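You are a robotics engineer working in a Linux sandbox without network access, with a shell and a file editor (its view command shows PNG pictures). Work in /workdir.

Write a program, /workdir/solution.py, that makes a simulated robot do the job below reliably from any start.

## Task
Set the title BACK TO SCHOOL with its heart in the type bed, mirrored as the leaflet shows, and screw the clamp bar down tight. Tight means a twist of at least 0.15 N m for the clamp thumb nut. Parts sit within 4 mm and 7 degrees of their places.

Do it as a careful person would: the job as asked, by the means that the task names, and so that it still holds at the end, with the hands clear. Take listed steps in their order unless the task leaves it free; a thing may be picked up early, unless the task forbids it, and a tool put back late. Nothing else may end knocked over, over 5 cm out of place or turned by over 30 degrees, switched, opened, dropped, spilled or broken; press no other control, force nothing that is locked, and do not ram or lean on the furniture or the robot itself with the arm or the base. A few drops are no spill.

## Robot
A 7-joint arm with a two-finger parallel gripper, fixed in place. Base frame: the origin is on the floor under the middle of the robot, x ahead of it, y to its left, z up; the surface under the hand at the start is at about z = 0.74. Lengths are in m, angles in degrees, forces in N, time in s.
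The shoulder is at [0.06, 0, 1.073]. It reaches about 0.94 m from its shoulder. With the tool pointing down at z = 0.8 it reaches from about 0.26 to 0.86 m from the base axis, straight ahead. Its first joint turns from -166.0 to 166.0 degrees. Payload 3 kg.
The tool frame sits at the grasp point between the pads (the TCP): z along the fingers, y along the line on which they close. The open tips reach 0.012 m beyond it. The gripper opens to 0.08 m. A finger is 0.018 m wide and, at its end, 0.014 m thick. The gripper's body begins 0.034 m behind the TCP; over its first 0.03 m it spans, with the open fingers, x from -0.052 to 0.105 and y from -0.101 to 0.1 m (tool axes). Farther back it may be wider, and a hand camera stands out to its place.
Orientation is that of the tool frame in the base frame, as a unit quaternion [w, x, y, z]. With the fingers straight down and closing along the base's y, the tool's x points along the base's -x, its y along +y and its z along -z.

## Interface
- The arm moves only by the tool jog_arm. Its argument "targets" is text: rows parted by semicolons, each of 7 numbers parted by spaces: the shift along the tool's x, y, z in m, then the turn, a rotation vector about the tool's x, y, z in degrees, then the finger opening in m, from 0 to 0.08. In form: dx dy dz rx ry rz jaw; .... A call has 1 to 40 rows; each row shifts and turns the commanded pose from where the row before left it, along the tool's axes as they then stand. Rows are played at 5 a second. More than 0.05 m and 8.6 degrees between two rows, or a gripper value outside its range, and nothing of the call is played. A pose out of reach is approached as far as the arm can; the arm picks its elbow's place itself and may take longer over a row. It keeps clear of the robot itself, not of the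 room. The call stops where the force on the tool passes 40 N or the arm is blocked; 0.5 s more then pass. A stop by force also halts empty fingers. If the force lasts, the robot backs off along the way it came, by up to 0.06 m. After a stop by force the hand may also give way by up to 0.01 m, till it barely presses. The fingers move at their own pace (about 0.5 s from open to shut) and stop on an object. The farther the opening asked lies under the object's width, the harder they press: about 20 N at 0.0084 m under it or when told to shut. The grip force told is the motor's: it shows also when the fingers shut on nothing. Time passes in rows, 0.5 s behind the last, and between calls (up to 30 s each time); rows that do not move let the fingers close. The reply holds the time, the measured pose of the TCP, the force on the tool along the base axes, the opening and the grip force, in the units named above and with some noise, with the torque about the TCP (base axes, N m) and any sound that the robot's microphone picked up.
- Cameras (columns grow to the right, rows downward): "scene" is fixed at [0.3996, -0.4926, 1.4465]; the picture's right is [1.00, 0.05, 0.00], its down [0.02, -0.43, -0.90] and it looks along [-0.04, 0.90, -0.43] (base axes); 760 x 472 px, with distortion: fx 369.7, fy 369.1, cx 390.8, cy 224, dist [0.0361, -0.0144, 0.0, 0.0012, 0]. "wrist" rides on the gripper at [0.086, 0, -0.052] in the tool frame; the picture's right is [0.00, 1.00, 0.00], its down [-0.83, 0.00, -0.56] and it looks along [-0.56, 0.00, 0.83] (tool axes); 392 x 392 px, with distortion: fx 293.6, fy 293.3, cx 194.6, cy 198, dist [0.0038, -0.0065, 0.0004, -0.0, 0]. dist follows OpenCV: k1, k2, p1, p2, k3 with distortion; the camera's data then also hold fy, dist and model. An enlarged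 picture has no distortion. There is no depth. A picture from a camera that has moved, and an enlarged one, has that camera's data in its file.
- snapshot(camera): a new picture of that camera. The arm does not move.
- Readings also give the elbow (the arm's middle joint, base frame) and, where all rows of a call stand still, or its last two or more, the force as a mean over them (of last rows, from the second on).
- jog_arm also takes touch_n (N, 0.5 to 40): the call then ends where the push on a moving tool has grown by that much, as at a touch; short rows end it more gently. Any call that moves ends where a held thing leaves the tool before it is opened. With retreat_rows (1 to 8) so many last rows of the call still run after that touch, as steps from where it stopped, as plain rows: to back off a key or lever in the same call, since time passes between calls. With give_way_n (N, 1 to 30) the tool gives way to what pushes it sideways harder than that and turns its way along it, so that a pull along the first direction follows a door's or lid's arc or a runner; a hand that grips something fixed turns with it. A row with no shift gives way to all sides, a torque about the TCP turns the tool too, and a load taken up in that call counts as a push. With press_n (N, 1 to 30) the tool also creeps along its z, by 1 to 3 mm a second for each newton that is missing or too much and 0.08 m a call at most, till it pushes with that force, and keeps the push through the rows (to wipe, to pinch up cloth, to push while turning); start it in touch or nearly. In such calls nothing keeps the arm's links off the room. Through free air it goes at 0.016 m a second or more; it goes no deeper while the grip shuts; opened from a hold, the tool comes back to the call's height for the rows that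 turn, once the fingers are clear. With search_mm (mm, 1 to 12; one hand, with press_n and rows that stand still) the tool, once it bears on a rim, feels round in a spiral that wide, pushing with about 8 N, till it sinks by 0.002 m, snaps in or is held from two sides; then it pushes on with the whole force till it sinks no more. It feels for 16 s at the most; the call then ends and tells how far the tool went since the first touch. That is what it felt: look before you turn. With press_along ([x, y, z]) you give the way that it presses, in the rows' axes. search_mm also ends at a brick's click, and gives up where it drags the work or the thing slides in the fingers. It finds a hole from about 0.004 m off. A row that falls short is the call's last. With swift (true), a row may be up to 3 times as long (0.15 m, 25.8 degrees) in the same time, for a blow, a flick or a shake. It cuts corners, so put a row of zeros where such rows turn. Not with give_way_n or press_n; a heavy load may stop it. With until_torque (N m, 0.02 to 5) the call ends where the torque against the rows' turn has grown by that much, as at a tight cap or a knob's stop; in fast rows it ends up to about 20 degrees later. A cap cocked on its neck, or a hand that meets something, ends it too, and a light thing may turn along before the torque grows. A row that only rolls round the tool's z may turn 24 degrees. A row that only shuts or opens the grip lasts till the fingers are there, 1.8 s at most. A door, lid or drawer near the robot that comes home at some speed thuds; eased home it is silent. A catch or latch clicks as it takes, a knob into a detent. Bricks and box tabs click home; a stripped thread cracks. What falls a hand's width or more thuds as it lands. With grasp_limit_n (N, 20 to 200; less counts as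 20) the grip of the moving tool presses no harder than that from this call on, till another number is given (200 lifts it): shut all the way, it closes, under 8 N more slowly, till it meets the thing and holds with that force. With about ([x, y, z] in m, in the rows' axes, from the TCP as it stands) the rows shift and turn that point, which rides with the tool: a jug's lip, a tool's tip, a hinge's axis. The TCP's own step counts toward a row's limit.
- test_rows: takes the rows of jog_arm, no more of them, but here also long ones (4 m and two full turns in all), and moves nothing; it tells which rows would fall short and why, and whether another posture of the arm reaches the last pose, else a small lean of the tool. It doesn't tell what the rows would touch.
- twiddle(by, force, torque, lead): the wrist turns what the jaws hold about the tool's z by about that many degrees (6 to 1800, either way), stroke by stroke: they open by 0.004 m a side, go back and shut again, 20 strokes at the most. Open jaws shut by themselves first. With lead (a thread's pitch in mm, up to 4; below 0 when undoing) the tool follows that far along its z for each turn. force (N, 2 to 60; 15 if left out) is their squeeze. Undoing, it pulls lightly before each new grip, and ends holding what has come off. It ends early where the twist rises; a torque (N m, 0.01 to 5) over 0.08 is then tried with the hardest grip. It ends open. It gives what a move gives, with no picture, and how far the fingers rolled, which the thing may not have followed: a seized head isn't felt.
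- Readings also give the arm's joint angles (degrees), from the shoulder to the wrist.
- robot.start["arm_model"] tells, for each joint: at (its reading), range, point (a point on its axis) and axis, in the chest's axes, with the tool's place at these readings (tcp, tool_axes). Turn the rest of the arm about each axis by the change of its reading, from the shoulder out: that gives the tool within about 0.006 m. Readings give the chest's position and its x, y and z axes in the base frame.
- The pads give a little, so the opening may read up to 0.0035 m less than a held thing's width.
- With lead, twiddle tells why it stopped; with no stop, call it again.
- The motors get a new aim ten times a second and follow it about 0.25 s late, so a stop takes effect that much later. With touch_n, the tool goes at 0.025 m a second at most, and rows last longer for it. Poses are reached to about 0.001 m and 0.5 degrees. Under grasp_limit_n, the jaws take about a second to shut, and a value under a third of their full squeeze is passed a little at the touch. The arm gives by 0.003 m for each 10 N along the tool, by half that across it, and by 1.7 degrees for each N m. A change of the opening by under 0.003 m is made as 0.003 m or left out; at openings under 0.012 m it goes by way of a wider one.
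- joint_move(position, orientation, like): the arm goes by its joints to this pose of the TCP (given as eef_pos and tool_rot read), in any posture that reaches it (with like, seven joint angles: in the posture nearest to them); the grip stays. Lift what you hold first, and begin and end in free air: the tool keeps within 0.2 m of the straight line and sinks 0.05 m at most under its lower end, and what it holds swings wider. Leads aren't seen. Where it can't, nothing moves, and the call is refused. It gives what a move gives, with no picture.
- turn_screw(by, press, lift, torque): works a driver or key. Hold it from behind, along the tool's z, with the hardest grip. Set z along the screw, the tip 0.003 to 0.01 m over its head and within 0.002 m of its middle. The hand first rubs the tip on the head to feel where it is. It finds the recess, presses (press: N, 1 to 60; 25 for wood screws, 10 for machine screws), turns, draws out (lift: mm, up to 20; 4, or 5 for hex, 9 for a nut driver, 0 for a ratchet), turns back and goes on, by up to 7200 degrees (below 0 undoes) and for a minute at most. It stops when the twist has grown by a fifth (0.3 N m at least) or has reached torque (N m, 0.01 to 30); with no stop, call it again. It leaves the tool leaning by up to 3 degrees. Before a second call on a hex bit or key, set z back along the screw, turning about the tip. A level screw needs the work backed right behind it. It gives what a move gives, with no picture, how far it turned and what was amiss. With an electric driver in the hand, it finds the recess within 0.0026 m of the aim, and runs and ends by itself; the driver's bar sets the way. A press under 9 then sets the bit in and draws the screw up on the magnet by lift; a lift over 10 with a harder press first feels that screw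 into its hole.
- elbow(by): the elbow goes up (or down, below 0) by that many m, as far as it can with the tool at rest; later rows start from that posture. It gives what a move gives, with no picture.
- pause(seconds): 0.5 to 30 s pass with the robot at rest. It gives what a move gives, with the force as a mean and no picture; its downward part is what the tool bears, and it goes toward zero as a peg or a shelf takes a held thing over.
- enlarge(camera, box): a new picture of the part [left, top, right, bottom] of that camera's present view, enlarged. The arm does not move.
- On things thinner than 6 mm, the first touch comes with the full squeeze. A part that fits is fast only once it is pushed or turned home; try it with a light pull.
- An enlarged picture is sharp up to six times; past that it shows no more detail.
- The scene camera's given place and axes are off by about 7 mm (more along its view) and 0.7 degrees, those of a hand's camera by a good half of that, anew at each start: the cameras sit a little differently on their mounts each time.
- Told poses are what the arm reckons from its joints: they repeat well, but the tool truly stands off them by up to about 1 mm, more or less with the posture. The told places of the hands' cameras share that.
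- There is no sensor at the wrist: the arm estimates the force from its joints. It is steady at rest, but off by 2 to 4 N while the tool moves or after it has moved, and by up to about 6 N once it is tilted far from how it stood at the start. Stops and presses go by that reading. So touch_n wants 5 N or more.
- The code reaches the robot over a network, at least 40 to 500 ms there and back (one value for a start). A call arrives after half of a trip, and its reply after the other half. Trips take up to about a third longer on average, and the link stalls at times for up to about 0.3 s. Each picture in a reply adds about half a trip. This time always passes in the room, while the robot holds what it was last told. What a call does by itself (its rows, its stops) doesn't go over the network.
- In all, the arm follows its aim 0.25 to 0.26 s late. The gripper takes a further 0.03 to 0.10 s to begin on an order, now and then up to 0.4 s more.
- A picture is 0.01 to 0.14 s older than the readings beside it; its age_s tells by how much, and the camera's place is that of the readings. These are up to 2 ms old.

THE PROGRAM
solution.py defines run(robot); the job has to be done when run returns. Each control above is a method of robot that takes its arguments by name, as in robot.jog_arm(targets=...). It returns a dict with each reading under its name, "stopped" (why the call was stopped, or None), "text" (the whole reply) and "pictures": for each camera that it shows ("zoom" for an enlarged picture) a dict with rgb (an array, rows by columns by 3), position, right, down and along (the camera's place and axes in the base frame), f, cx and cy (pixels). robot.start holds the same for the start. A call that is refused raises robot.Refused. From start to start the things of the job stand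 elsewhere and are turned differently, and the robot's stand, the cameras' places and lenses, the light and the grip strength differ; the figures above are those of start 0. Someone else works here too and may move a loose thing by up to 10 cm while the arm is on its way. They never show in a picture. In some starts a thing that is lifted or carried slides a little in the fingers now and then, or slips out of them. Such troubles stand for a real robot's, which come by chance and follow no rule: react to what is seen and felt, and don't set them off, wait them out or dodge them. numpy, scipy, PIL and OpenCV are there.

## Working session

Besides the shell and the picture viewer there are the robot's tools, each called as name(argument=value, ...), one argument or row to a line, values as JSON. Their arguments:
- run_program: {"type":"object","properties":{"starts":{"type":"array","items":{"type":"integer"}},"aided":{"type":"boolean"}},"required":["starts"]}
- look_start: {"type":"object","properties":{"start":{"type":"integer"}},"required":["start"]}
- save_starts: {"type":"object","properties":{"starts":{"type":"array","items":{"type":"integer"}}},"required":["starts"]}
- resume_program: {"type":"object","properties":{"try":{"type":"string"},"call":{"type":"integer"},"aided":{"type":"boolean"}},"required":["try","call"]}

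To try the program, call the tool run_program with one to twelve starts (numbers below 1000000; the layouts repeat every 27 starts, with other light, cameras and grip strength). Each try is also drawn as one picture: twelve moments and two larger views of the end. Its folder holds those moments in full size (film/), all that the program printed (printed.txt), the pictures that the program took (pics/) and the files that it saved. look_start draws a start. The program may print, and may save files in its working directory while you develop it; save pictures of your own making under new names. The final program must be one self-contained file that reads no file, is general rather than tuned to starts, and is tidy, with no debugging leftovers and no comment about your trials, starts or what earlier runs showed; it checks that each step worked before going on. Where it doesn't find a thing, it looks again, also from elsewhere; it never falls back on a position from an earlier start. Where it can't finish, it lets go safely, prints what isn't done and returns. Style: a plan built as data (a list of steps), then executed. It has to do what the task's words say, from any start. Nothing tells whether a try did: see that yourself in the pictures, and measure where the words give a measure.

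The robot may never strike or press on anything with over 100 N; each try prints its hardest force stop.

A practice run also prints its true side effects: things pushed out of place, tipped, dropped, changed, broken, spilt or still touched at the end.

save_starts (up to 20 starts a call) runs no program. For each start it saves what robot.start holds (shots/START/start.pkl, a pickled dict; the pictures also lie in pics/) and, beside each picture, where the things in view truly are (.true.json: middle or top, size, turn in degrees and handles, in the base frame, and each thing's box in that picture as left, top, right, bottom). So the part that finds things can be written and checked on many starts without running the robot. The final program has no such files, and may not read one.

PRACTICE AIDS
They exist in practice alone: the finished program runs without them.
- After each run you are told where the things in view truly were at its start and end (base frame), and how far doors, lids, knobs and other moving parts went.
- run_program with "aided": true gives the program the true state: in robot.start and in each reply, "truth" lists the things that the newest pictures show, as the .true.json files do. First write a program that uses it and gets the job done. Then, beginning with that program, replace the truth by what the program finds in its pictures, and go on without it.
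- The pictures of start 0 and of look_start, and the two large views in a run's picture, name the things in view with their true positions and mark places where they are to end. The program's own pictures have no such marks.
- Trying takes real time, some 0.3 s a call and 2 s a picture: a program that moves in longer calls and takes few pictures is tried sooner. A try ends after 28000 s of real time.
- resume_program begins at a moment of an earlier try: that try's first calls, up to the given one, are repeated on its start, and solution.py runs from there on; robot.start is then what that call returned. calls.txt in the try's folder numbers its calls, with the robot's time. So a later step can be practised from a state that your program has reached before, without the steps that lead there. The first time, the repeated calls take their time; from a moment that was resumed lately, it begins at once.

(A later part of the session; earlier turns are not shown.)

```bash
cd /workdir && ls runs | tail -5 && tail -20 runs/030_start195/calls.txt | cut -c1-260 && cat src/70_handling.py
```

```text
027_start209
027_start212
028_start195
029_start195
030_start195
467 673.8 s jog_arm
468 675.8 s jog_arm
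469 677.0 s jog_arm
470 678.0 s jog_arm
471 680.0 s jog_arm
472 682.0 s jog_arm
473 683.0 s jog_arm
474 684.1 s jog_arm
475 686.1 s jog_arm
476 687.9 s jog_arm
477 688.9 s jog_arm
478 689.9 s jog_arm
479 691.9 s jog_arm
480 692.8 s jog_arm
481 694.6 s jog_arm
482 698.5 s jog_arm
483 699.7 s jog_arm
484 702.0 s jog_arm
485 703.4 s jog_arm
486 704.4 s jog_arm
# --------------------------------------------------------------------------------------
# Picking things up and bringing them to the bed
# --------------------------------------------------------------------------------------


class Handler(Looker):
    """Takes hold of parts in a way that lets them go to their place."""

    def plan_grasp(self, thing, ready_grips):
        for grasp in itertools.islice(self.bench.grasps(thing, ready_grips, self.arm.pose), 12):
            route = self.way_to(backed_off(grasp.tool, APPROACH), grasp.tool)
            if route:
                note("grasp", grasp.ready, md(inv(grasp.part) @ grasp.tool)[:3], grasp.tool[2, :3], grasp.opening, stretch(grasp.tool))  # DEV
                return grasp, route
        return None, None

    def fetch(self, shape, ready_grips):
        """Takes a part of this shape in one of these grips, standing it somewhere handier first if need be."""
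        for _ in range(8):
            if self.held:
                self.set_down([grip for _, grip in ready_grips])
            thing = self.find(shape)
            side_views = [self.side_view(thing, 0.27)] if shape is BAR else []
            grasp, route = self.plan_grasp(thing, ready_grips * thing.legible)
            if grasp:
                self.go(*route, jaw=JAW_LOOKING)
            else:
                self.face(thing.middle, 0.24, bearing(thing.middle), 25)
            if not self.examine(thing, side_views):
                self.look_around()
            elif shape is BAR and thing.pose[2, 2] < 0.7 and self.roll_over(thing):
                continue
            elif thing.shape is shape or not thing.legible:
                grasp, route = self.plan_grasp(thing, ready_grips * thing.legible)
                if not grasp:
                    self.rake(thing)
                    continue
                off = to_twist(inv(self.arm.pose) @ route[-1])
                if norm(off[:3]) > 0.02 or norm(off[3:]) > np.radians(12):
                    self.go(*route)
                self.pick(thing, grasp)
                if grasp.ready:
                    return
        raise Setback(f"the {shape.name} could not be brought into the hand")

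    def rake(self, thing):
        """Reaches over a thing that cannot be taken where it lies, and draws it toward the robot."""
        for tool, end in itertools.islice(self.bench.rakes(thing, JAW_RAKING), 6):
            route = self.way_to(backed_off(tool, 0.05), tool, end)
            if route:
                note("rake", md(tool)[:3], tool[2, :3], md(inv(tool) @ end), stretch(tool))  # DEV
                self.go(*route)
                self.reach_in(tool, JAW_RAKING)
                self.arm.move(end, step=4 * MM, touch_n=14)
                drawn = (self.arm.pose - tool)[:3, 3] * [1, 1, 0]
                thing.pose = shifted(thing.pose, unit(drawn) * max(0.0, norm(drawn) - 9 * MM))
                self.go(between(self.arm.aim, tool, 0.15))
                return self.open_and_leave(0)
        raise Setback(f"there is no room or reach to take the {thing.shape.name}")

    def roll_over(self, bar):
        """Tips a bar that lies on its side or back on to its next face; tells whether there was room for that."""
        for path in self.bench.rolls(bar, JAW_ROLLING):
            route = self.way_to(backed_off(path[0], APPROACH), *path)
            if route:
                self.go(*route)
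                self.reach_in(path[0], JAW_ROLLING)
                self.go(*path[1:], step=0.012)
                note("roll", md(path[0]), md(inv(path[-1]) @ self.arm.pose), self.arm.reading["ft_force"])  # DEV
                self.open_and_leave(0)
                self.bench.forget(bar)
                return True
        return False

    def reach_in(self, tool, opening, shortfall=2 * MM):
        """Slides the open fingers down around something, stopping at a touch."""
        self.go(backed_off(tool, 0.03), jaw=opening, step=5 * MM, touch_n=10)
        self.arm.move(tool, step=4 * MM, touch_n=8)
        if to_twist(inv(self.arm.pose) @ tool)[2] > shortfall:
            self.go(backed_off(tool, APPROACH))
            raise Setback("the fingers met something on their way in")

    def open_and_leave(self, gap):
        """Opens the fingers by so much on each side and draws them back."""
        self.arm.set_jaw(self.arm.opening + 2 * gap)
        self.go(backed_off(self.arm.aim, 0.02), step=5 * MM, rest=0)
        self.go(backed_off(self.arm.aim, 0.035))

    def pick(self, thing, grasp):
        thing.snags += (grasp.tool[:3, :3],)
        self.reach_in(grasp.tool, grasp.opening, shortfall=(2 if grasp.ready else 4) * MM)
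        self.arm.set_jaw(0)
        note("shut", self.arm.opening, grasp.pinch.width, self.arm.reading["grip_force"], md(inv(grasp.tool) @ self.arm.pose))  # DEV
        excess = (self.arm.opening - grasp.pinch.width) / MM
        if excess < (-4.5 if thing.legible else -10) or (grasp.ready and excess > 2):
            self.arm.set_jaw(grasp.opening)
            self.go(backed_off(grasp.tool, APPROACH))
            raise Setback(f"the fingers did not shut on the {thing.shape.name}")
        thing.snags = ()
        part = inv(self.arm.pose) @ grasp.part
        centre, axis = apply(part, grasp.pinch.centre), part[:3, :3] @ grasp.pinch.axis
        if self.arm.opening < grasp.pinch.width + 0.5 * MM:
            part = pose_of(centre * [1, 0, 1], swing(axis, np.sign(axis[1]) * Y)) @ shifted(part, -centre)
        self.held, self.grip = thing, inv(part)
        self.go(shifted(backed_off(self.arm.aim, 0.01), 0.025 * Z), step=0.01)

    def release(self, gap):
        thing, self.held = self.held, None
        thing.pose = self.arm.pose @ inv(self.grip)
        self.open_and_leave(gap)
        return thing

    def set_down(self, next_grips=()):
        """Stands the held thing on a free spot, turned so that it can be taken in one of these grips."""
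        places = self.bench.resting_places(self.held, self.grip, self.arm.opening + 0.012, self.arm.pose, next_grips)
        for tool in itertools.islice(places, 12):
            route = self.way_to(shifted(tool, 0.015 * Z), tool)
            if route:
                note("set down", md(tool)[:3], tool[2, :3])  # DEV
                self.go(*route)
                self.arm.move(shifted(tool, -4 * MM * Z), step=1.5 * MM, touch_n=6)
                note("down", md(inv(tool) @ self.arm.pose), self.arm.reading["stopped"], self.arm.reading["ft_force"])  # DEV
                thing = self.release(6 * MM)
                if thing.pose[2, 2] > 0.7:
                    upright = swing(thing.pose[:3, 2], Z) @ thing.pose[:3, :3]
                    thing.pose = thing.shape.resting(upright, self.bench.floor(thing.middle))
                return
        raise Setback(f"there is no free spot for the {self.held.shape.name}")

    def recover(self):
        """Empties the hand after a setback, and looks again at what may have been the trouble."""
        if self.bench is None:
            return
        if self.arm.pose[2, 3] < TABLE + 0.075:
            self.arm.move(backed_off(self.arm.aim, 0.035), step=6 * MM)
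        if self.held and self.arm.opening < 6 * MM:
            self.bench.forget(self.held)
            self.held = None
            self.arm.set_jaw(JAW_LOOKING)
            self.look_around()
        elif self.held:
            self.set_down()
            self.study_bed()

    def stand_clear(self):
        """Leaves the hand empty, open and well above the work."""
        if self.held:
            self.arm.move(shifted(self.arm.aim, (TABLE - self.arm.aim[2, 3]) * Z), step=3 * MM, touch_n=7)
            self.release(4 * MM)
        self.go(shifted(self.arm.aim, max(0.0, TABLE + 0.18 - self.arm.aim[2, 3]) * Z))
        self.arm.set_jaw(JAW_OPEN)

    def ready_grips(self, place, offset, choices):
        """Of the grips (cost, yaw) at this offset, those in which the hand reaches a place in the bed."""
        grips = [(cost, pose_of(np.multiply(offset, MM), pointing_down(yaw))) for cost, yaw in choices]
        return [(cost, grip) for cost, grip in grips if abs(wrist_roll(self.bench.bed.pose @ place @ grip)) < 145]

    def handiest(self, place, grip):
        """A place in the bed or its half turn, whichever leaves the wrist more room."""
        return min(place, place @ HALF_TURN, key=lambda pose: abs(wrist_roll(self.bench.bed.pose @ pose @ grip)))

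    def measure_bed(self):
        """Fits the bed anew from where the hand is; tells whether it still stood where it was thought to."""
        bench, bed = self.bench, self.bench.bed
        view = self.look().behind(bench.boxes([bed, self.held], 1.5 * MM))
        pose, support = fit_edges([view], BED, bed.pose, (3, 3, 2, 0.05, 0.05, 1), (1.5, 0.9, 0.5, 0.3, 0.2))
        note("bed", md(inv(bed.pose) @ pose), support)  # DEV
        if support > 0.5:
            bench.move_bed(pose)
            return True
        self.study_bed()
        return False

    def study_bed(self):
        """Finds the bed again from higher up, and measures how it lies from its long side."""
        bench = self.bench
        if bench.bed is None:
            self.survey()
        if bench.bed is None:
            raise Setback("the type bed is nowhere to be seen")
        self.find_bed([self.side_view(bench.bed, 0.38)])
        view = self.side_view(bench.bed, 0.24).behind(bench.boxes([bench.bed, self.held], 1.5 * MM))
        ways = (np.eye(4), HALF_TURN)[:1 if any(thing.placed for thing in bench.things) else 2]
        rough = [fit_steel([view], BED, bench.bed.pose @ way, ROUGH_FIT[1:]).pose for way in ways]
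        pose, support = best_fit([view], BED, rough, (3, 3, 1.5, 0.7, 0.7, 1), FINE_FIT)
        note("study", md(inv(bench.bed.pose) @ pose), md(inv(bench.laid_flat(BED, pose)) @ pose), support)  # DEV
        if support < 0.55:
            self.survey()
            raise Setback("the type bed is not where it was")
        flat = angle_between(bench.laid_flat(BED, pose)[:3, 2], Z) < 0.1
        bench.move_bed(levelled(pose, 0.9 * flat))

    def measure_grip(self):
        """Sees how the held part really sits between the fingers."""
        shape = self.held.shape
        part = self.arm.pose @ inv(self.grip)
        view = self.arm.look(None if shape is BAR else apply(part, shape.middle), 0.026)
        slips = [(x, 0, 0) for x in (0, 3, -3, 7, -7)] + [(0, 4, 0), (0, 0, 8), (0, 0, -8)]
        guesses = [view.tool @ pose_of([x * MM, 0, z * MM], turn(Y, pitch)) @ inv(self.grip) for x, z, pitch in slips]
        spreads = (1.5, 0.9, 0.5, 0.3, 0.2, 0.12)
        pose, support = best_fit([view], shape, guesses, (4, 1, 4, 1, 6, 1), spreads)
        if shape is BAR:  # seen from above it tells little of its height, so a slip has to show clearly
            unslipped = fit_edges([view], BAR, guesses[0], (4, 1, 0.01, 0.01, 0.001, 1), spreads)
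            if unslipped[1] > support - 0.03:
                pose, support = unslipped
        note("in hand", md(self.grip @ inv(view.tool) @ pose), support, self.arm.opening)  # DEV
        if support < 0.53:
            raise Setback(f"the {shape.name} has shifted in the fingers")
        self.grip = inv(pose) @ view.tool

    def tool_for(self, place, rise=0.0):
        """The tool pose that puts the held part so many mm over a place in the bed."""
        return self.bench.bed.pose @ shifted(place, rise * MM * Z) @ self.grip

    def held_in_bed(self, tool=None):
        return inv(self.bench.bed.pose) @ (self.arm.pose if tool is None else tool) @ inv(self.grip)

    def bring(self, place, rise):
        """Carries the held part to over its place, and measures both from there."""
        for _ in range(3):
            self.travel(self.tool_for(place, rise))
            if self.measure_bed():
                return self.measure_grip()
        raise Setback("the bed cannot be made out from above it")

    def line_up(self, place, rise, points, tolerance):
        """Stops so many mm over a place, these points of the part (mm) being within a tolerance (x, y) of theirs."""
        def miss(tool):
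            off = apply(inv(place) @ self.held_in_bed(tool), np.multiply(points, MM)) / MM - points
            return np.abs(off[:, :2] / tolerance).max()

        self.go(self.tool_for(place, rise), step=5 * MM, touch_n=8)
        if not self.arm.settle(self.tool_for(place, rise), miss):
            raise Setback("the arm does not come to rest in line")

    def lower(self, place, rise):
        """Lowers the held part to so many mm over its place, or to a touch; returns how high it then is."""
        self.arm.move(self.tool_for(place, rise), step=1.2 * MM, touch_n=6, free=False)
        note("lower", rise, md(inv(place) @ self.held_in_bed()), self.arm.reading["ft_force"])  # DEV
        if self.arm.opening < 6 * MM:
            raise Setback(f"the {self.held.shape.name} has slipped out")
        return (inv(place) @ self.held_in_bed())[2, 3] / MM
```

```bash
cd /workdir && cat src/00_head.py src/10_parts.py src/50_arm.py
```

```text
"""Sets BACK (heart) TO / SCHOOL, mirrored, in the type bed, lays the clamp bar on and screws it down.

The hand camera finds every part by fitting its known shape to the picture. Each part is measured again
just before it is taken, in the fingers over the bed, and after it has been let go. PLAN, at the end of
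the file, lists the steps.
"""

import copy
import itertools
from dataclasses import dataclass

import cv2
import numpy as np
from numpy.linalg import inv, norm
from scipy.ndimage import gaussian_filter1d, maximum_filter1d
from scipy.optimize import linprog
from scipy.spatial.transform import Rotation

MM = 0.001
X, Y, Z = np.eye(3)

# --------------------------------------------------------------------------------------
# The robot (lengths in m, angles in degrees)
# --------------------------------------------------------------------------------------

CAMERA_MOUNT = np.array([[0, -0.826797, -0.5625, 0.08635],  # the hand camera's told pose in the tool frame
                         [1, 0, 0, 0],
                         [0, -0.5625, 0.826797, -0.0519],
                         [0, 0, 0, 1]])
CAMERA_SLANT = 34.2  # between its line of sight and the fingers
SHOULDER = np.array([0.06, 0.0, 1.073])
WRIST_BEHIND, WRIST_ASIDE = 0.207, 0.088  # where the wrist joint lies from the grasp point
ROLL_MIDDLE = -45.0  # the middle of the last joint's range
NEAREST = 0.33  # how near the shoulder's upright axis the tool may travel
LONGEST_STRETCH = 0.716  # from the shoulder to the wrist
PITCH_RANGE = (-25, 45)  # how far the tool may lean about the line on which the fingers close
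JAW_OPEN, JAW_LOOKING, JAW_ROLLING, JAW_RAKING = 0.08, 0.07, 0.034, 0.012
APPROACH = 0.06  # how far the hand comes in along its fingers
STROKE = 66.0  # how far a nut is turned in one grip
TABLE = 0.74
# --------------------------------------------------------------------------------------
# The kit and the hand (lengths in mm; a part's frame lies in the middle of its underside)
# --------------------------------------------------------------------------------------

# The raised, mirrored letters as seen from above: outlines and holes, in tenths of a mm.
GLYPHS = {
    "A": "-26,100 -76,-62 -90,-62 -90,-100 -18,-100 -18,-62 -36,-62 -28,-36 28,-36 36,-62 18,-62 18,-100 "
         "90,-100 90,-62 76,-62 26,100 | 0,56 17,1 -17,1",
    "B": "70,100 -20,100 -38,95 -50,86 -61,72 -68,51 -68,31 -64,15 -54,1 -63,-12 -68,-24 -70,-39 -68,-56 "
         "-61,-75 -51,-87 -38,-96 -20,-100 70,-100 70,-62 52,-62 52,62 70,62 | 14,-18 14,-62 -16,-62 -24,-58 "
         "-29,-50 -30,-36 -25,-24 -15,-18 | 14,62 14,20 -13,20 -23,25 -28,34 -28,46 -23,56 -13,62",
    "C": "0,100 -24,98 -34,92 -48,81 -72,80 -72,37 -39,37 -22,55 -9,59 0,59 10,55 27,39 33,26 37,3 34,-22 "
         "26,-41 11,-55 -2,-59 -17,-57 -30,-47 -41,-30 -75,-43 -66,-65 -51,-83 -29,-96 -9,-100 8,-99 23,-95 "
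         "38,-85 50,-74 68,-42 75,-8 74,15 64,52 42,81 17,97",
    "H": "-87,100 -87,62 -71,62 -71,-62 -87,-62 -87,-100 -19,-100 -19,-62 -35,-62 -35,-14 35,-14 35,-62 "
         "19,-62 19,-100 88,-100 88,-62 71,-62 71,62 88,62 88,100 19,100 19,62 35,62 35,22 -35,22 -35,62 "
         "-19,62 -19,100",
    "K": "-85,100 -85,62 -73,62 -17,4 -71,-62 -85,-62 -85,-100 -26,-100 -26,-62 29,3 29,-62 11,-62 11,-100 "
         "85,-100 85,-62 67,-62 67,62 85,62 85,100 11,100 11,62 29,62 29,8 -26,62 -26,100",
    "L": "68,100 -5,100 -5,62 13,62 13,-62 -30,-62 -30,-25 -67,-25 -67,-100 68,-100 68,-62 50,-62 50,62 68,62",
    "O": "0,100 25,95 48,81 67,59 78,31 83,0 78,-31 67,-59 48,-81 25,-95 0,-100 -25,-95 -48,-81 -67,-59 "
         "-78,-31 -82,0 -78,31 -67,59 -48,81 -25,95 | 0,60 17,55 31,42 40,23 43,0 40,-23 31,-42 17,-55 0,-60 "
         "-17,-55 -31,-42 -40,-23 -43,0 -40,23 -31,42 -17,55",
    "S": "-8,100 -25,96 -43,83 -53,68 -65,68 -65,29 -25,29 -23,41 -19,50 -12,56 -2,60 11,58 20,47 20,39 10,29 "
         "-37,11 -51,0 -58,-11 -62,-22 -63,-45 -60,-62 -55,-73 -43,-86 -23,-97 -4,-100 23,-95 42,-82 53,-67 "
         "65,-67 65,-28 25,-28 22,-44 13,-57 4,-61 -7,-60 -17,-55 -21,-48 -22,-38 -17,-30 -9,-25 28,-11 46,1 "
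         "53,10 59,24 61,53 53,76 39,90 16,99",
    "T": "80,100 -80,100 -80,38 -42,38 -42,62 -20,62 -20,-62 -38,-62 -38,-100 38,-100 38,-62 20,-62 20,62 "
         "42,62 42,38 80,38",
    "heart": "0,51 -9,66 -20,74 -33,79 -49,80 -62,78 -78,69 -91,53 -95,37 -93,23 -86,9 -76,-3 -22,-49 -11,-61 "
             "0,-80 11,-61 22,-49 76,-3 86,9 93,23 95,37 91,53 78,69 62,78 49,80 33,79 20,74 9,66",
    "E": "73,100 -72,100 -72,31 -33,31 -33,62 12,62 12,20 -23,20 -23,-19 12,-19 12,-62 -33,-62 -33,-29 "
         "-72,-29 -72,-100 73,-100 73,-62 54,-62 54,62 73,62",
    "N": "93,100 35,100 -36,-26 -36,62 -23,62 -23,100 -92,100 -92,62 -77,62 -77,-100 -35,-100 36,26 36,-62 "
         "23,-62 23,-100 93,-100 93,-62 77,-62 77,62 93,62",
}
SIDE_BEARING = 1.25
FOOT_HALF, FOOT_TOP, BODY_HALF, BODY_TOP, GLYPH_TOP = 15.0, 5.0, 12.0, 21.0, 23.0

BED_HALF, BED_TOP, POCKET_FLOOR, POCKET_HALF = (125.0, 46.0), 16.5, 11.5, 15.5
POCKETS = {"long": (21.0, 68.0), "short": (-21.0, 55.0)}  # y of the middle line, half the length
ROW_SLACK = 3.0
STUD_X, STUD_RADIUS, STUD_TIP, STUD_TOP = 106.0, 3.0, 2.0, 30.0
BAR_HALF, TAB_TOP, BACK_HALF, BAR_TOP, HOLE_RADIUS = (120.0, 8.0), 4.0, 86.0, 13.0, 3.5
BEVEL, BACK_BEVEL = 0.15, 0.38
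MAT_HALF, MAT_TOP = (380.0, 160.0), 6.0
THREAD_PITCH, THREAD_LENGTH = 1.0, 6.0
NUT_RADIUS, NUT_FACE, NUT_BORE, NUT_COLLAR, NUT_TOP = 11.0, 10.09, 3.3, 3.0, 11.0

FINGERTIP = 12.0
# Edges of a fingertip that the hand camera sees; y counts outward from the pad.
FINGER_LINES = [((8.53, 9.40, 9.80), (8.41, 9.43, -3.85)), ((7.98, 13.95, 10.28), (8.53, 9.40, 9.80)),
                ((8.53, 9.40, 9.80), (8.66, 0.81, 9.31)), ((8.57, 8.03, -5.77), (-9.28, 7.96, -5.87)),
                ((-8.56, 7.59, -5.79), (-8.71, -0.01, -5.51)), ((8.42, 14.31, 8.39), (8.44, 14.39, -5.79)),
                ((-9.28, 7.96, -5.87), (-10.18, 14.02, -16.40))]
FINGER_BOXES = [((-9, 0, -6), (9, 14.4, FINGERTIP)), ((-11.5, 7.5, -19), (11.5, 22, -6)),
                ((-11.5, 12, -34), (11.5, 28, -19))]
HAND_BOXES = [((-20, -101, -100), (20, 101, -34)), ((-32, -101, -100), (32, 101, -39)),
              ((-52, -17, -92), (-20, 17, -43)), ((20, -15, -100), (107, 15, -58)),
              ((76, -15, -58), (100, 15, -44)), ((-60, -60, -260), (60, 60, -100))]

# Around the mat, in its frame (m): where parts may lie, and what the hand keeps out of (origin, lean, box).
WORK_AREA = ((-0.56, -0.44), (0.56, 0.18))
KEEP_OUT = {"leaflet": ((0, 0.18, 0), -27, (-0.27, 0, 0), (0.25, 0.1, 0.33)),
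            "tray": ((0.473, 0, 0), 0, (0, -0.158, 0), (0.3, 0.158, 0.083)),
            "back wall": ((0, 0.36, 0), 0, (-1, 0, 0), (1, 0.1, 1)),
            "side wall": ((-0.66, 0, 0), 0, (-0.1, -1, 0), (0, 1, 1))}


# --------------------------------------------------------------------------------------
# The arm and its camera
# --------------------------------------------------------------------------------------


class Setback(Exception):
    """A step did not work out; it may be tried again."""


def pointing_down(yaw, pitch=0.0):
    """A tool rotation whose camera looks toward the heading yaw; pitch raises the camera's side."""
    return turn(Z, yaw) @ np.diag([-1.0, 1.0, -1.0]) @ turn(Y, pitch)


def lean_and_yaw(pose):
    lean = swing(-Z, pose[:3, 2])
    return Rotation.from_matrix(lean).as_rotvec(), heading(-lean.T @ pose[:3, 0])


def bearing(point):
    return heading(point - SHOULDER)


def wrist_roll(pose):
    """About how far the last joint stands from the middle of its range at this pose."""
    return wrap(bearing(pose[:3, 3]) - lean_and_yaw(pose)[1] - ROLL_MIDDLE)


def stretch(pose):
    """The least distance from the shoulder to the wrist at this pose."""
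    way = pose[:3, 3] - WRIST_BEHIND * pose[:3, 2] - SHOULDER
    along = way @ pose[:3, 2]
    return np.hypot(along, norm(way - along * pose[:3, 2]) - WRIST_ASIDE)


def viewpoint(target, distance, yaw, slant):
    """The tool pose from which the camera looks at a point, slant degrees off the vertical."""
    rotation = pointing_down(yaw, CAMERA_SLANT - slant)
    return pose_of(target - rotation @ apply(CAMERA_MOUNT, distance * Z), rotation)


def backed_off(tool, distance):
    return tool @ pose_of(-distance * Z)


def between(a, b, share):
    twist = to_twist(inv(a) @ b)
    return a @ from_twist(share * twist)


class Arm:
    """Moves the tool to poses in the base frame and takes pictures with the hand camera."""

    def __init__(self, robot):
        self.robot = robot
        self.reading = robot.start
        self.jaw = min(JAW_OPEN, self.opening)
        self.correction = np.eye(4)  # the camera's true pose in its told one
        self.cast = 0.0  # how much warmer than usual its pictures are
        self.lens = robot.snapshot(camera="wrist")["pictures"]["wrist"]
        self.bias = View(self.lens).tool[:3, 3] - self.reading["eef_pos"]
        self.aim = self.pose

    @property
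    def pose(self):
        w, x, y, z = self.reading["tool_rot"]
        return pose_of(self.reading["eef_pos"] + self.bias, Rotation.from_quat([x, y, z, w]).as_matrix())

    @property
    def opening(self):
        return self.reading["opening"]

    def _text(self, stations):
        rows, last = [], self.aim
        for pose, jaw in stations:
            twist = to_twist(inv(last) @ pose)
            rows.append(" ".join(f"{value:.6f}" for value in (*twist[:3], *np.degrees(twist[3:]), jaw)))
            last = pose
        return "; ".join(rows)

    def play(self, stations, free=True, **options):
        """Plays (pose, opening) rows; returns why they were stopped, or None."""
        for first in range(0, len(stations), 40):
            part = stations[first:first + 40]
            self.reading = self.robot.jog_arm(targets=self._text(part), **options)
            self.aim, self.jaw = part[-1]
            if self.reading["stopped"] or "press_n" in options:
                self.aim = self.pose
                return self.reading["stopped"]
        if free:
            self.aim = between(self.aim, self.pose, 0.35)
        return None

    def move(self, *goals, jaw=None, step=0.04, rest=1, **options):
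        """Goes through the goals in straight lines."""
        jaw = self.jaw if jaw is None else float(np.clip(jaw, 0, JAW_OPEN))
        poses = [self.aim]
        for goal in goals:
            last = poses[-1]
            twist = to_twist(inv(last) @ goal)
            count = int(max(norm(twist[:3]) / step, np.degrees(norm(twist[3:])) / 8.4)) + 1
            poses += [between(last, goal, (k + 1) / count) for k in range(count)]
        return self.play([(pose, jaw) for pose in poses[1:] + [poses[-1]] * rest], **options)

    def set_jaw(self, opening, **options):
        self.move(jaw=opening, rest=3, free=False, **options)

    def strokes(self, middle, count, opening):
        """Turns what stands between the fingers clockwise, stroke by stroke, about a tool pose."""
        def roll(jaw, *angles):
            return [(middle @ pose_of(rotation=turn(Z, angle)), jaw) for angle in angles]

        end, part = STROKE / 2, STROKE / 6
        stroke = roll(0, -end, -part, part, end, end) + roll(opening, end, part, -part, -end, -end)
        return self.move(stroke[0][0], jaw=opening, free=False) or self.play(stroke * count, free=False)

    def twist(self, torque):
        """Turns what stands between the fingers on a little; tells whether it resisted with this torque."""
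        self.reading = self.robot.twiddle(by=40, force=60, torque=torque, lead=THREAD_PITCH)
        self.aim, self.jaw = self.pose, self.opening
        return "torque" in (self.reading["stopped"] or "")

    def route(self, goal, height, start=None):
        """Waypoints up to a height, across, and down to the goal, keeping the last joint in range."""
        if start is None:
            start = self.aim
            joint = self.reading["joint angles"][6] - ROLL_MIDDLE
            roll_from = joint + wrap(wrist_roll(start) - joint)
        else:
            roll_from = wrist_roll(start)
        roll_to = wrist_roll(goal)
        a, b = (np.r_[pose[:2, 3], max(pose[2, 3], height)] for pose in (start, goal))
        lean_from, lean_to = lean_and_yaw(start)[0], lean_and_yaw(goal)[0]
        count = int(max(norm(b - a) / 0.075, abs(roll_to - roll_from - wrap(bearing(b) - bearing(a))) / 23)) + 1
        waypoints = []
        for share in np.linspace(0, 1, count + 1):
            point = a + share * (b - a)
            outward = (point - SHOULDER) * [1, 1, 0]
            if 0 < share < 1:
                point = point + unit(outward) * max(0.0, NEAREST - norm(outward))
            lean = Rotation.from_rotvec(lean_from + share * (lean_to - lean_from)).as_matrix()
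            yaw = bearing(point) - ROLL_MIDDLE - (roll_from + share * (roll_to - roll_from))
            waypoints.append(pose_of(point, lean @ pointing_down(yaw)))
        return waypoints + [goal]

    def reaches(self, waypoints):
        reply = self.robot.test_rows(targets=self._text([(pose, self.jaw) for pose in waypoints]))
        return "would fall short" not in reply

    def settle(self, goal, miss, tries=14):
        """Steps aside and back until the tool happens to stop where miss(pose) is at most 1."""
        for count in range(tries):
            note("settle", count, md(inv(goal) @ self.pose), miss(self.pose))  # DEV
            if miss(self.pose) <= 1 + 0.06 * count:
                return True
            aside = turn(Z, 137 * count) @ [1.3 * MM, 0, 1.5 * MM]
            self.move(shifted(goal, aside), shifted(goal, aside), goal, rest=3)
        return miss(self.pose) <= 2

    def look(self, points=None, margin=0.0):
        """A picture by the hand camera, enlarged to what holds these points with a margin around them."""
        lens = self.lens
        size = np.array(lens["rgb"].shape[1::-1])
        low, high = np.zeros(2), size
        if points is not None:
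            local = apply(inv(self.pose @ CAMERA_MOUNT @ self.correction), np.atleast_2d(points))
            depth = np.maximum(local[:, 2:], 0.02)
            pixels = local[:, :2] / depth * lens["f"] + [lens["cx"], lens["cy"]]
            low = np.clip((pixels - margin * lens["f"] / depth).min(0), 0, size)
            high = np.clip((pixels + margin * lens["f"] / depth).max(0), 0, size)
            half = np.clip((high - low).max(), size.min() / 6, size.min()) / 2
            middle = np.clip((low + high) / 2, half, size - half)
            low, high = middle - half, middle + half
        reply = self.robot.enlarge(camera="wrist", box=[int(round(v)) for v in (*low, *high)])
        view = View(reply["pictures"]["zoom"], self.correction, self.cast)
        view.screens = [(view.tool, *box) for box in finger_boxes(self.opening)]
        self.bias = view.tool[:3, 3] - self.reading["eef_pos"]
        return view
```

```bash
cd /workdir && cat src/55_bench.py
```

```text
# --------------------------------------------------------------------------------------
# What stands where on the bench, and where the hand has room
# --------------------------------------------------------------------------------------


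@dataclass
class Grasp:
    tool: np.ndarray
    part: np.ndarray
    pinch: Pinch
    opening: float
    ready: bool  # whether the part can be put in its place from this grasp


def within_reach(tool, spare=0):
    return (stretch(tool) < LONGEST_STRETCH - 0.01 * spare and abs(wrist_roll(tool)) < 155 - 15 * spare
            and norm((tool[:3, 3] - SHOULDER)[:2]) > NEAREST - 0.05)


def set_down_lean(up):
    """How to lean the tool so that a held part's up (in the tool's axes) stands as upright as it can."""
    pitch = np.clip(np.degrees(np.arctan2(up[0], -up[2])), *PITCH_RANGE)
    roll = np.clip(np.degrees(np.arcsin(np.clip(up[1], -1, 1))), -8, 8)
    return turn(X, -roll) @ turn(Y, pitch)


def leaning_grips(thing):
    """Tool rotations in which the pads can take a thing as it lies, each with a cost."""
    for twin, pinch, (roll, skew) in itertools.product(thing.shape.twins, thing.shape.pinches, thing.shape.misfits):
        part = thing.pose @ twin
        for closing in np.outer((1, -1), part[:3, :3] @ pinch.axis):
            slope = 90 - angle_between(closing, Z)
            level = pointing_down(heading(closing) - 90 + skew) @ turn(X, roll - slope)
            if abs(level[2, 1]) > 0.4:
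                continue
            for pitch in range(PITCH_RANGE[0], PITCH_RANGE[1] + 1, 5):
                rotation = level @ turn(Y, pitch)
                up = part[:3, :3] @ thing.shape.up(part) @ rotation
                left = angle_between(set_down_lean(up) @ up, -Z)
                cost = abs(pitch) / 40 + abs(roll) / 6 + abs(skew) / 8 + abs(pinch.centre[0]) / 0.02
                yield cost + max(0, left - 10) / 5, part, pinch, rotation


def deepest_grip(part, pinch, rotation, floor):
    """The tool pose of this rotation whose pads cover most of both faces, or None if they cover too little."""
    centre = apply(part, pinch.centre)
    x, z = MM * np.arange(-14, 14.1, 1.0), MM * np.arange(-22, 4.1, 0.5)

    def covered(points, margin):
        local = (apply(part, points) - centre) @ rotation
        across = np.abs(local[:, 0] - x[:, None]) < (9 + margin) * MM
        along = np.abs(local[:, 2] - z[:, None] - 2.5 * MM) < (8.5 + margin) * MM
        return across.astype(float) @ along.T

    area = np.minimum(*(covered(face, -0.5) for face in pinch.faces)) * (covered(pinch.keep_off, 2.5) == 0)
    tips = np.vstack([box_corners(*box) for box in finger_boxes(pinch.width + 0.008)])
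    heights = centre[2] + x[:, None] * rotation[2, 0] + z * rotation[2, 2] + (tips @ rotation[2]).min() - floor
    score = np.minimum(area, 190) * (heights > 0) + 8 * np.minimum(heights / MM, 3) - 0.5 * np.abs(x / MM)[:, None]
    i, k = np.unravel_index(score.argmax(), score.shape)
    if area[i, k] < 30 or heights[i, k] <= 0:
        return None
    return pose_of(centre + rotation @ [x[i], 0, z[k]], rotation)


class Bench:
    def __init__(self, mat):
        self.mat = mat
        self.things = []

    def loose(self, shape):
        return [thing for thing in self.things if thing.shape is shape and not thing.placed]

    @property
    def bed(self):
        return next(iter(self.loose(BED)), None)

    def move_bed(self, pose):
        change = pose @ inv(self.bed.pose)
        for thing in self.things:
            if thing.placed or thing.shape is BED:
                thing.pose = change @ thing.pose
        self.things = [thing for thing in self.things
                       if thing.placed or not any(other.placed for other in self.standing_with(thing))]

    def bed_load(self, pose):
        """The boxes of what has been put in the bed, were the bed to stand at this pose."""
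        return [box for thing in self.things if thing.placed
                for box in thing.shape.at(pose @ inv(self.bed.pose) @ thing.pose, 1.5 * MM)]

    def standing_with(self, thing):
        """The other small things that are thought to stand in the same spot."""
        return [other for other in self.things if other is not thing and norm(other.middle - thing.middle) < 0.013
                and not {thing.shape, other.shape} & {BED, BAR}]

    def forget(self, *gone):
        self.things = [thing for thing in self.things if thing not in gone]

    def fixtures(self):
        return [(self.mat @ pose_of(origin, turn(X, lean)), np.array(low), np.array(high))
                for origin, lean, low, high in KEEP_OUT.values()]

    def mat_rim(self):
        return [(self.mat, ends[0] - 4 * MM, ends[1] + 4 * MM) for ends, _, _ in box_edges(*MAT.boxes[0])]

    def boxes(self, but=(), margin=0.0):
        return [box for thing in self.things if thing not in but for box in thing.shape.at(thing.pose, margin)]

    def floor(self, point):
        """The point of the table, the mat or the bed that lies under a point."""
        height = TABLE
        for pose, low, high in MAT.at(self.mat) + (self.bed.boxes[:1] if self.bed else []):
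            x, y, _ = apply(inv(pose), point)
            if low[0] < x < high[0] and low[1] < y < high[1]:
                height = apply(pose, [x, y, high[2]])[2]
        return np.array([point[0], point[1], height])

    def ground(self, thing, eye, within=0.0):
        """Slides a thing along the line of sight on to the floor, if it seems to be under it or this near over it."""
        thing.pose = levelled(thing.pose, 1.2 if thing.shape is BAR else 7)
        over = thing.corners[:, 2].min() - min(self.floor(corner)[2] for corner in thing.corners)
        if over < within:
            ray = thing.middle - eye
            thing.pose = shifted(thing.pose, -ray * over / ray[2])
        return thing

    def laid_flat(self, shape, pose):
        """The pose in which a flat thing comes to lie there: on the mat, on the table or across the mat's edge."""
        level = pose_of([*pose[:2, 3], TABLE], turn(Z, heading(pose[:3, 0])))
        rim, _ = along_lines([ends for ends, a, b in box_edges(*shape.boxes[0]) if (a + b)[2] < 0], MM)
        on_mat = box_distance(apply(inv(self.mat) @ level, rim)[:, :2], *MAT.boxes[0, :, :2]) == 0
        slope_x, slope_y, rise = linprog(Z, -(rim + Z), -MAT_TOP * MM * on_mat, bounds=(None, None)).x
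        return level @ pose_of(rise * Z, swing(Z, np.array([-slope_x, -slope_y, 1])))

    def in_work_area(self, point):
        return box_distance(apply(inv(self.mat), point)[:2], *WORK_AREA) == 0

    def room(self, tool, opening, but=()):
        """By how much the fingers and the hand clear everything, beyond the hand's safety margin."""
        sunk = shifted(self.mat, -1.5 * MM * Z)
        ground = MAT.at(sunk) + [(sunk, np.array([-1, -1, -0.1]), np.array([1, 1, 0]))]
        fingers, hand = [(tool, *box) for box in finger_boxes(opening)], HAND.at(tool, 3.5 * MM)
        gaps = box_gaps(fingers + hand, ground + self.fixtures() + self.boxes(but))
        gaps[:, :len(ground)] *= 100
        return min(gaps.min(), self.berth(tool))

    def berth(self, tool):
        """By how much the hand clears the fixtures on its way in."""
        return box_gaps(HAND_COMING.at(tool), self.fixtures()).min()

    def grasps(self, thing, ready_grips, tool_now):
        """Ways to take a thing, best first: those that let it go straight to its place, then leaning ones."""
        def has_failed(rotation):
            return any(norm(rotation - snag) < 0.4 for snag in thing.snags)

        def effort(rotation):
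            tool = pose_of(thing.middle, rotation)
            roll = abs(wrist_roll(tool) - wrist_roll(tool_now))
            cramped = np.clip(1 - self.berth(tool) / 0.015, 0, 1)
            failures_in_line = sum(abs(rotation[:, 1] @ snag[:, 1]) > 0.6 for snag in thing.snags)
            return roll / 300 + 0.7 * cramped + 1.5 * failures_in_line + 10 * has_failed(rotation)

        def with_room(tool, part, pinch, ready):
            if tool is not None and within_reach(tool):
                width = 2 * np.abs(apply(inv(tool) @ part, pinch.faces)[..., 1]).max()
                for gap in (6 * MM, 3.5 * MM, 1.8 * MM):
                    opening = width + 2 * gap
                    hand = [(tool, *box) for box in finger_boxes(opening)] + HAND.at(tool)
                    if (box_gaps(hand, thing.shape.at(part)).min() > 0.5 * MM
                            and self.room(tool, opening, [thing]) > gap / 3):
                        return [Grasp(tool, part, pinch, opening, ready)]
            return []

        straight = [(cost + effort((thing.pose @ twin @ grip)[:3, :3]), thing.pose @ twin, grip)
                    for twin in thing.shape.twins for cost, grip in ready_grips]
        for _, part, grip in sorted(straight, key=lambda option: option[0]):
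            if not has_failed((part @ grip)[:3, :3]):
                yield from with_room(part @ grip, part, thing.shape.pinches[0], True)
        floor = max(thing.corners[:, 2].min(), self.floor(thing.middle)[2])
        leaning = [(cost + effort(rotation), part, pinch, rotation)
                   for cost, part, pinch, rotation in leaning_grips(thing)
                   if stretch(pose_of(apply(part, pinch.centre), rotation)) < LONGEST_STRETCH + 0.012]
        for _, part, pinch, rotation in sorted(leaning, key=lambda option: option[0]):
            yield from with_room(deepest_grip(part, pinch, rotation, floor), part, pinch, False)

    def in_the_way(self, thing):
        """The boxes that a thing may run into when it is pushed along the floor."""
        step_up = MAT.at(self.mat) if self.floor(thing.middle)[2] == TABLE else []
        return self.boxes([thing]) + self.fixtures() + step_up

    def rolls(self, bar, opening):
        """Paths of the tool on which one pad lifts the bar over an edge, a quarter turn toward lying upright."""
        ground = self.floor(bar.middle)
        width, height = np.multiply((2 * BAR_HALF[1], BAR_TOP), MM)[::1 if BAR.up(bar.pose)[2] else -1]
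        low = height - 3 * MM
        high = np.hypot(width, low)
        stations = ((-5 * MM, low), (3 * MM, low), (4 * (high - low), high), (4 * (high - low) + 6 * MM, high))
        for side, facing_way in itertools.product((90, -90), repeat=2):
            ahead = heading(bar.pose[:3, 0]) + side
            way = turn(Z, ahead) @ X
            first = ground + (opening - width) / 2 * way + (FINGERTIP - 1) * MM * Z
            path = [pose_of(first + push * way + rise * Z, pointing_down(ahead + facing_way))
                    for push, rise in stations]
            swept = [box for k in range(4) for box in BAR.at(shifted(bar.pose, 0.016 * k * way))]
            if (way @ bar.pose[:3, 2] < 0.5 and bar.middle[2] < ground[2] + height / 2 + 3 * MM
                    and box_gaps(swept, self.in_the_way(bar)).min() > 0
                    and all(within_reach(tool) and self.room(tool, opening, [bar]) > MM for tool in path)):
                yield path

    def rakes(self, thing, opening):
        """Tool poses with the fingertips behind a thing, each with the one in which they have drawn it nearer."""
        def gaps(shift):
            return box_gaps(thing.shape.at(shifted(thing.pose, shift)), others).min(0)

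        ground, fingers = self.floor(thing.middle), Fingers(opening)
        others = self.in_the_way(thing)
        outward = bearing(thing.middle)
        outward += np.clip(wrap(heading(thing.pose[:3, 1]) - outward, 90), -15, 15)
        kept = np.minimum(gaps(0 * X) - MM, 5 * MM)
        for aside, swivel in sorted(itertools.product(range(-45, 46, 15), (0, 20, -20)), key=norm):
            way, pull = turn(Z, outward + aside) @ X, 0.0
            while pull < 0.07 and (gaps(-(pull + 5 * MM) * way) > kept).all():
                pull += 5 * MM
            for pitch, beyond in itertools.product(range(20, PITCH_RANGE[1] + 1, 5), np.arange(0, 0.05, 0.002)):
                rotation = pointing_down(outward + aside + 180, pitch) @ turn(Z, swivel)
                tool = fingers.resting(rotation, ground + beyond * way + 3 * MM * Z)
                end = shifted(tool, -(pull + 8 * MM) * way)
                if (pull and within_reach(tool) and self.room(tool, opening) > 4 * MM
                        and all(self.room(between(tool, end, k / 4), opening, [thing]) > 0 for k in range(1, 5))):
                    yield tool, end

    def resting_places(self, thing, grip, opening, tool_now, next_grips):
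        """Tool poses that stand a held thing on a free, level spot, handy for one of the next grips; nearest first."""
        def level(part, spot):
            around = [corner + 0.02 * unit(corner - spot) for corner in apply(part, thing.shape.corners)]
            return all(abs(self.floor(point)[2] - spot[2]) < 3 * MM for point in around)

        def handy(part):
            tools = [levelled(part, 45) @ twin @ next_grip for twin in thing.shape.twins for next_grip in next_grips]
            return part[2, 2] < 0.7 or not tools or any(
                within_reach(tool, spare=1) and self.room(tool, 0.04, [thing]) > 2 * MM for tool in tools)

        lean, yaw = set_down_lean(thing.shape.up(tool_now @ inv(grip)) @ grip[:3, :3]), lean_and_yaw(tool_now)[1]
        others, fingertips = self.fixtures() + self.boxes([thing]), Fingers(opening).corners
        spots = [self.floor(apply(self.mat, [x, y, 0]))
                 for x in np.arange(-0.36, 0.31, 0.02) for y in np.arange(-0.33, 0.1, 0.02)]
        spots = [spot for spot in spots if 0.45 < norm((spot - SHOULDER)[:2]) < 0.75]
        options = sorted(itertools.product(spots, range(-150, 181, 30)),
                         key=lambda option: norm((option[0] - tool_now[:3, 3])[:2]) + abs(option[1]) / 700)
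        for margin, (spot, swivel) in itertools.product((0.035, 0.02, 0.008), options):
            part = thing.shape.resting(pointing_down(yaw + swivel) @ lean @ grip[:3, :3].T, spot)
            tool = shifted(part @ grip, max(0.0, spot[2] - apply(part @ grip, fingertips)[:, 2].min()) * Z)
            if (within_reach(tool) and box_gaps(thing.shape.at(part), others).min() > margin and level(part, spot)
                    and self.room(tool, opening, [thing]) > 0 and handy(part)):
                yield tool
```

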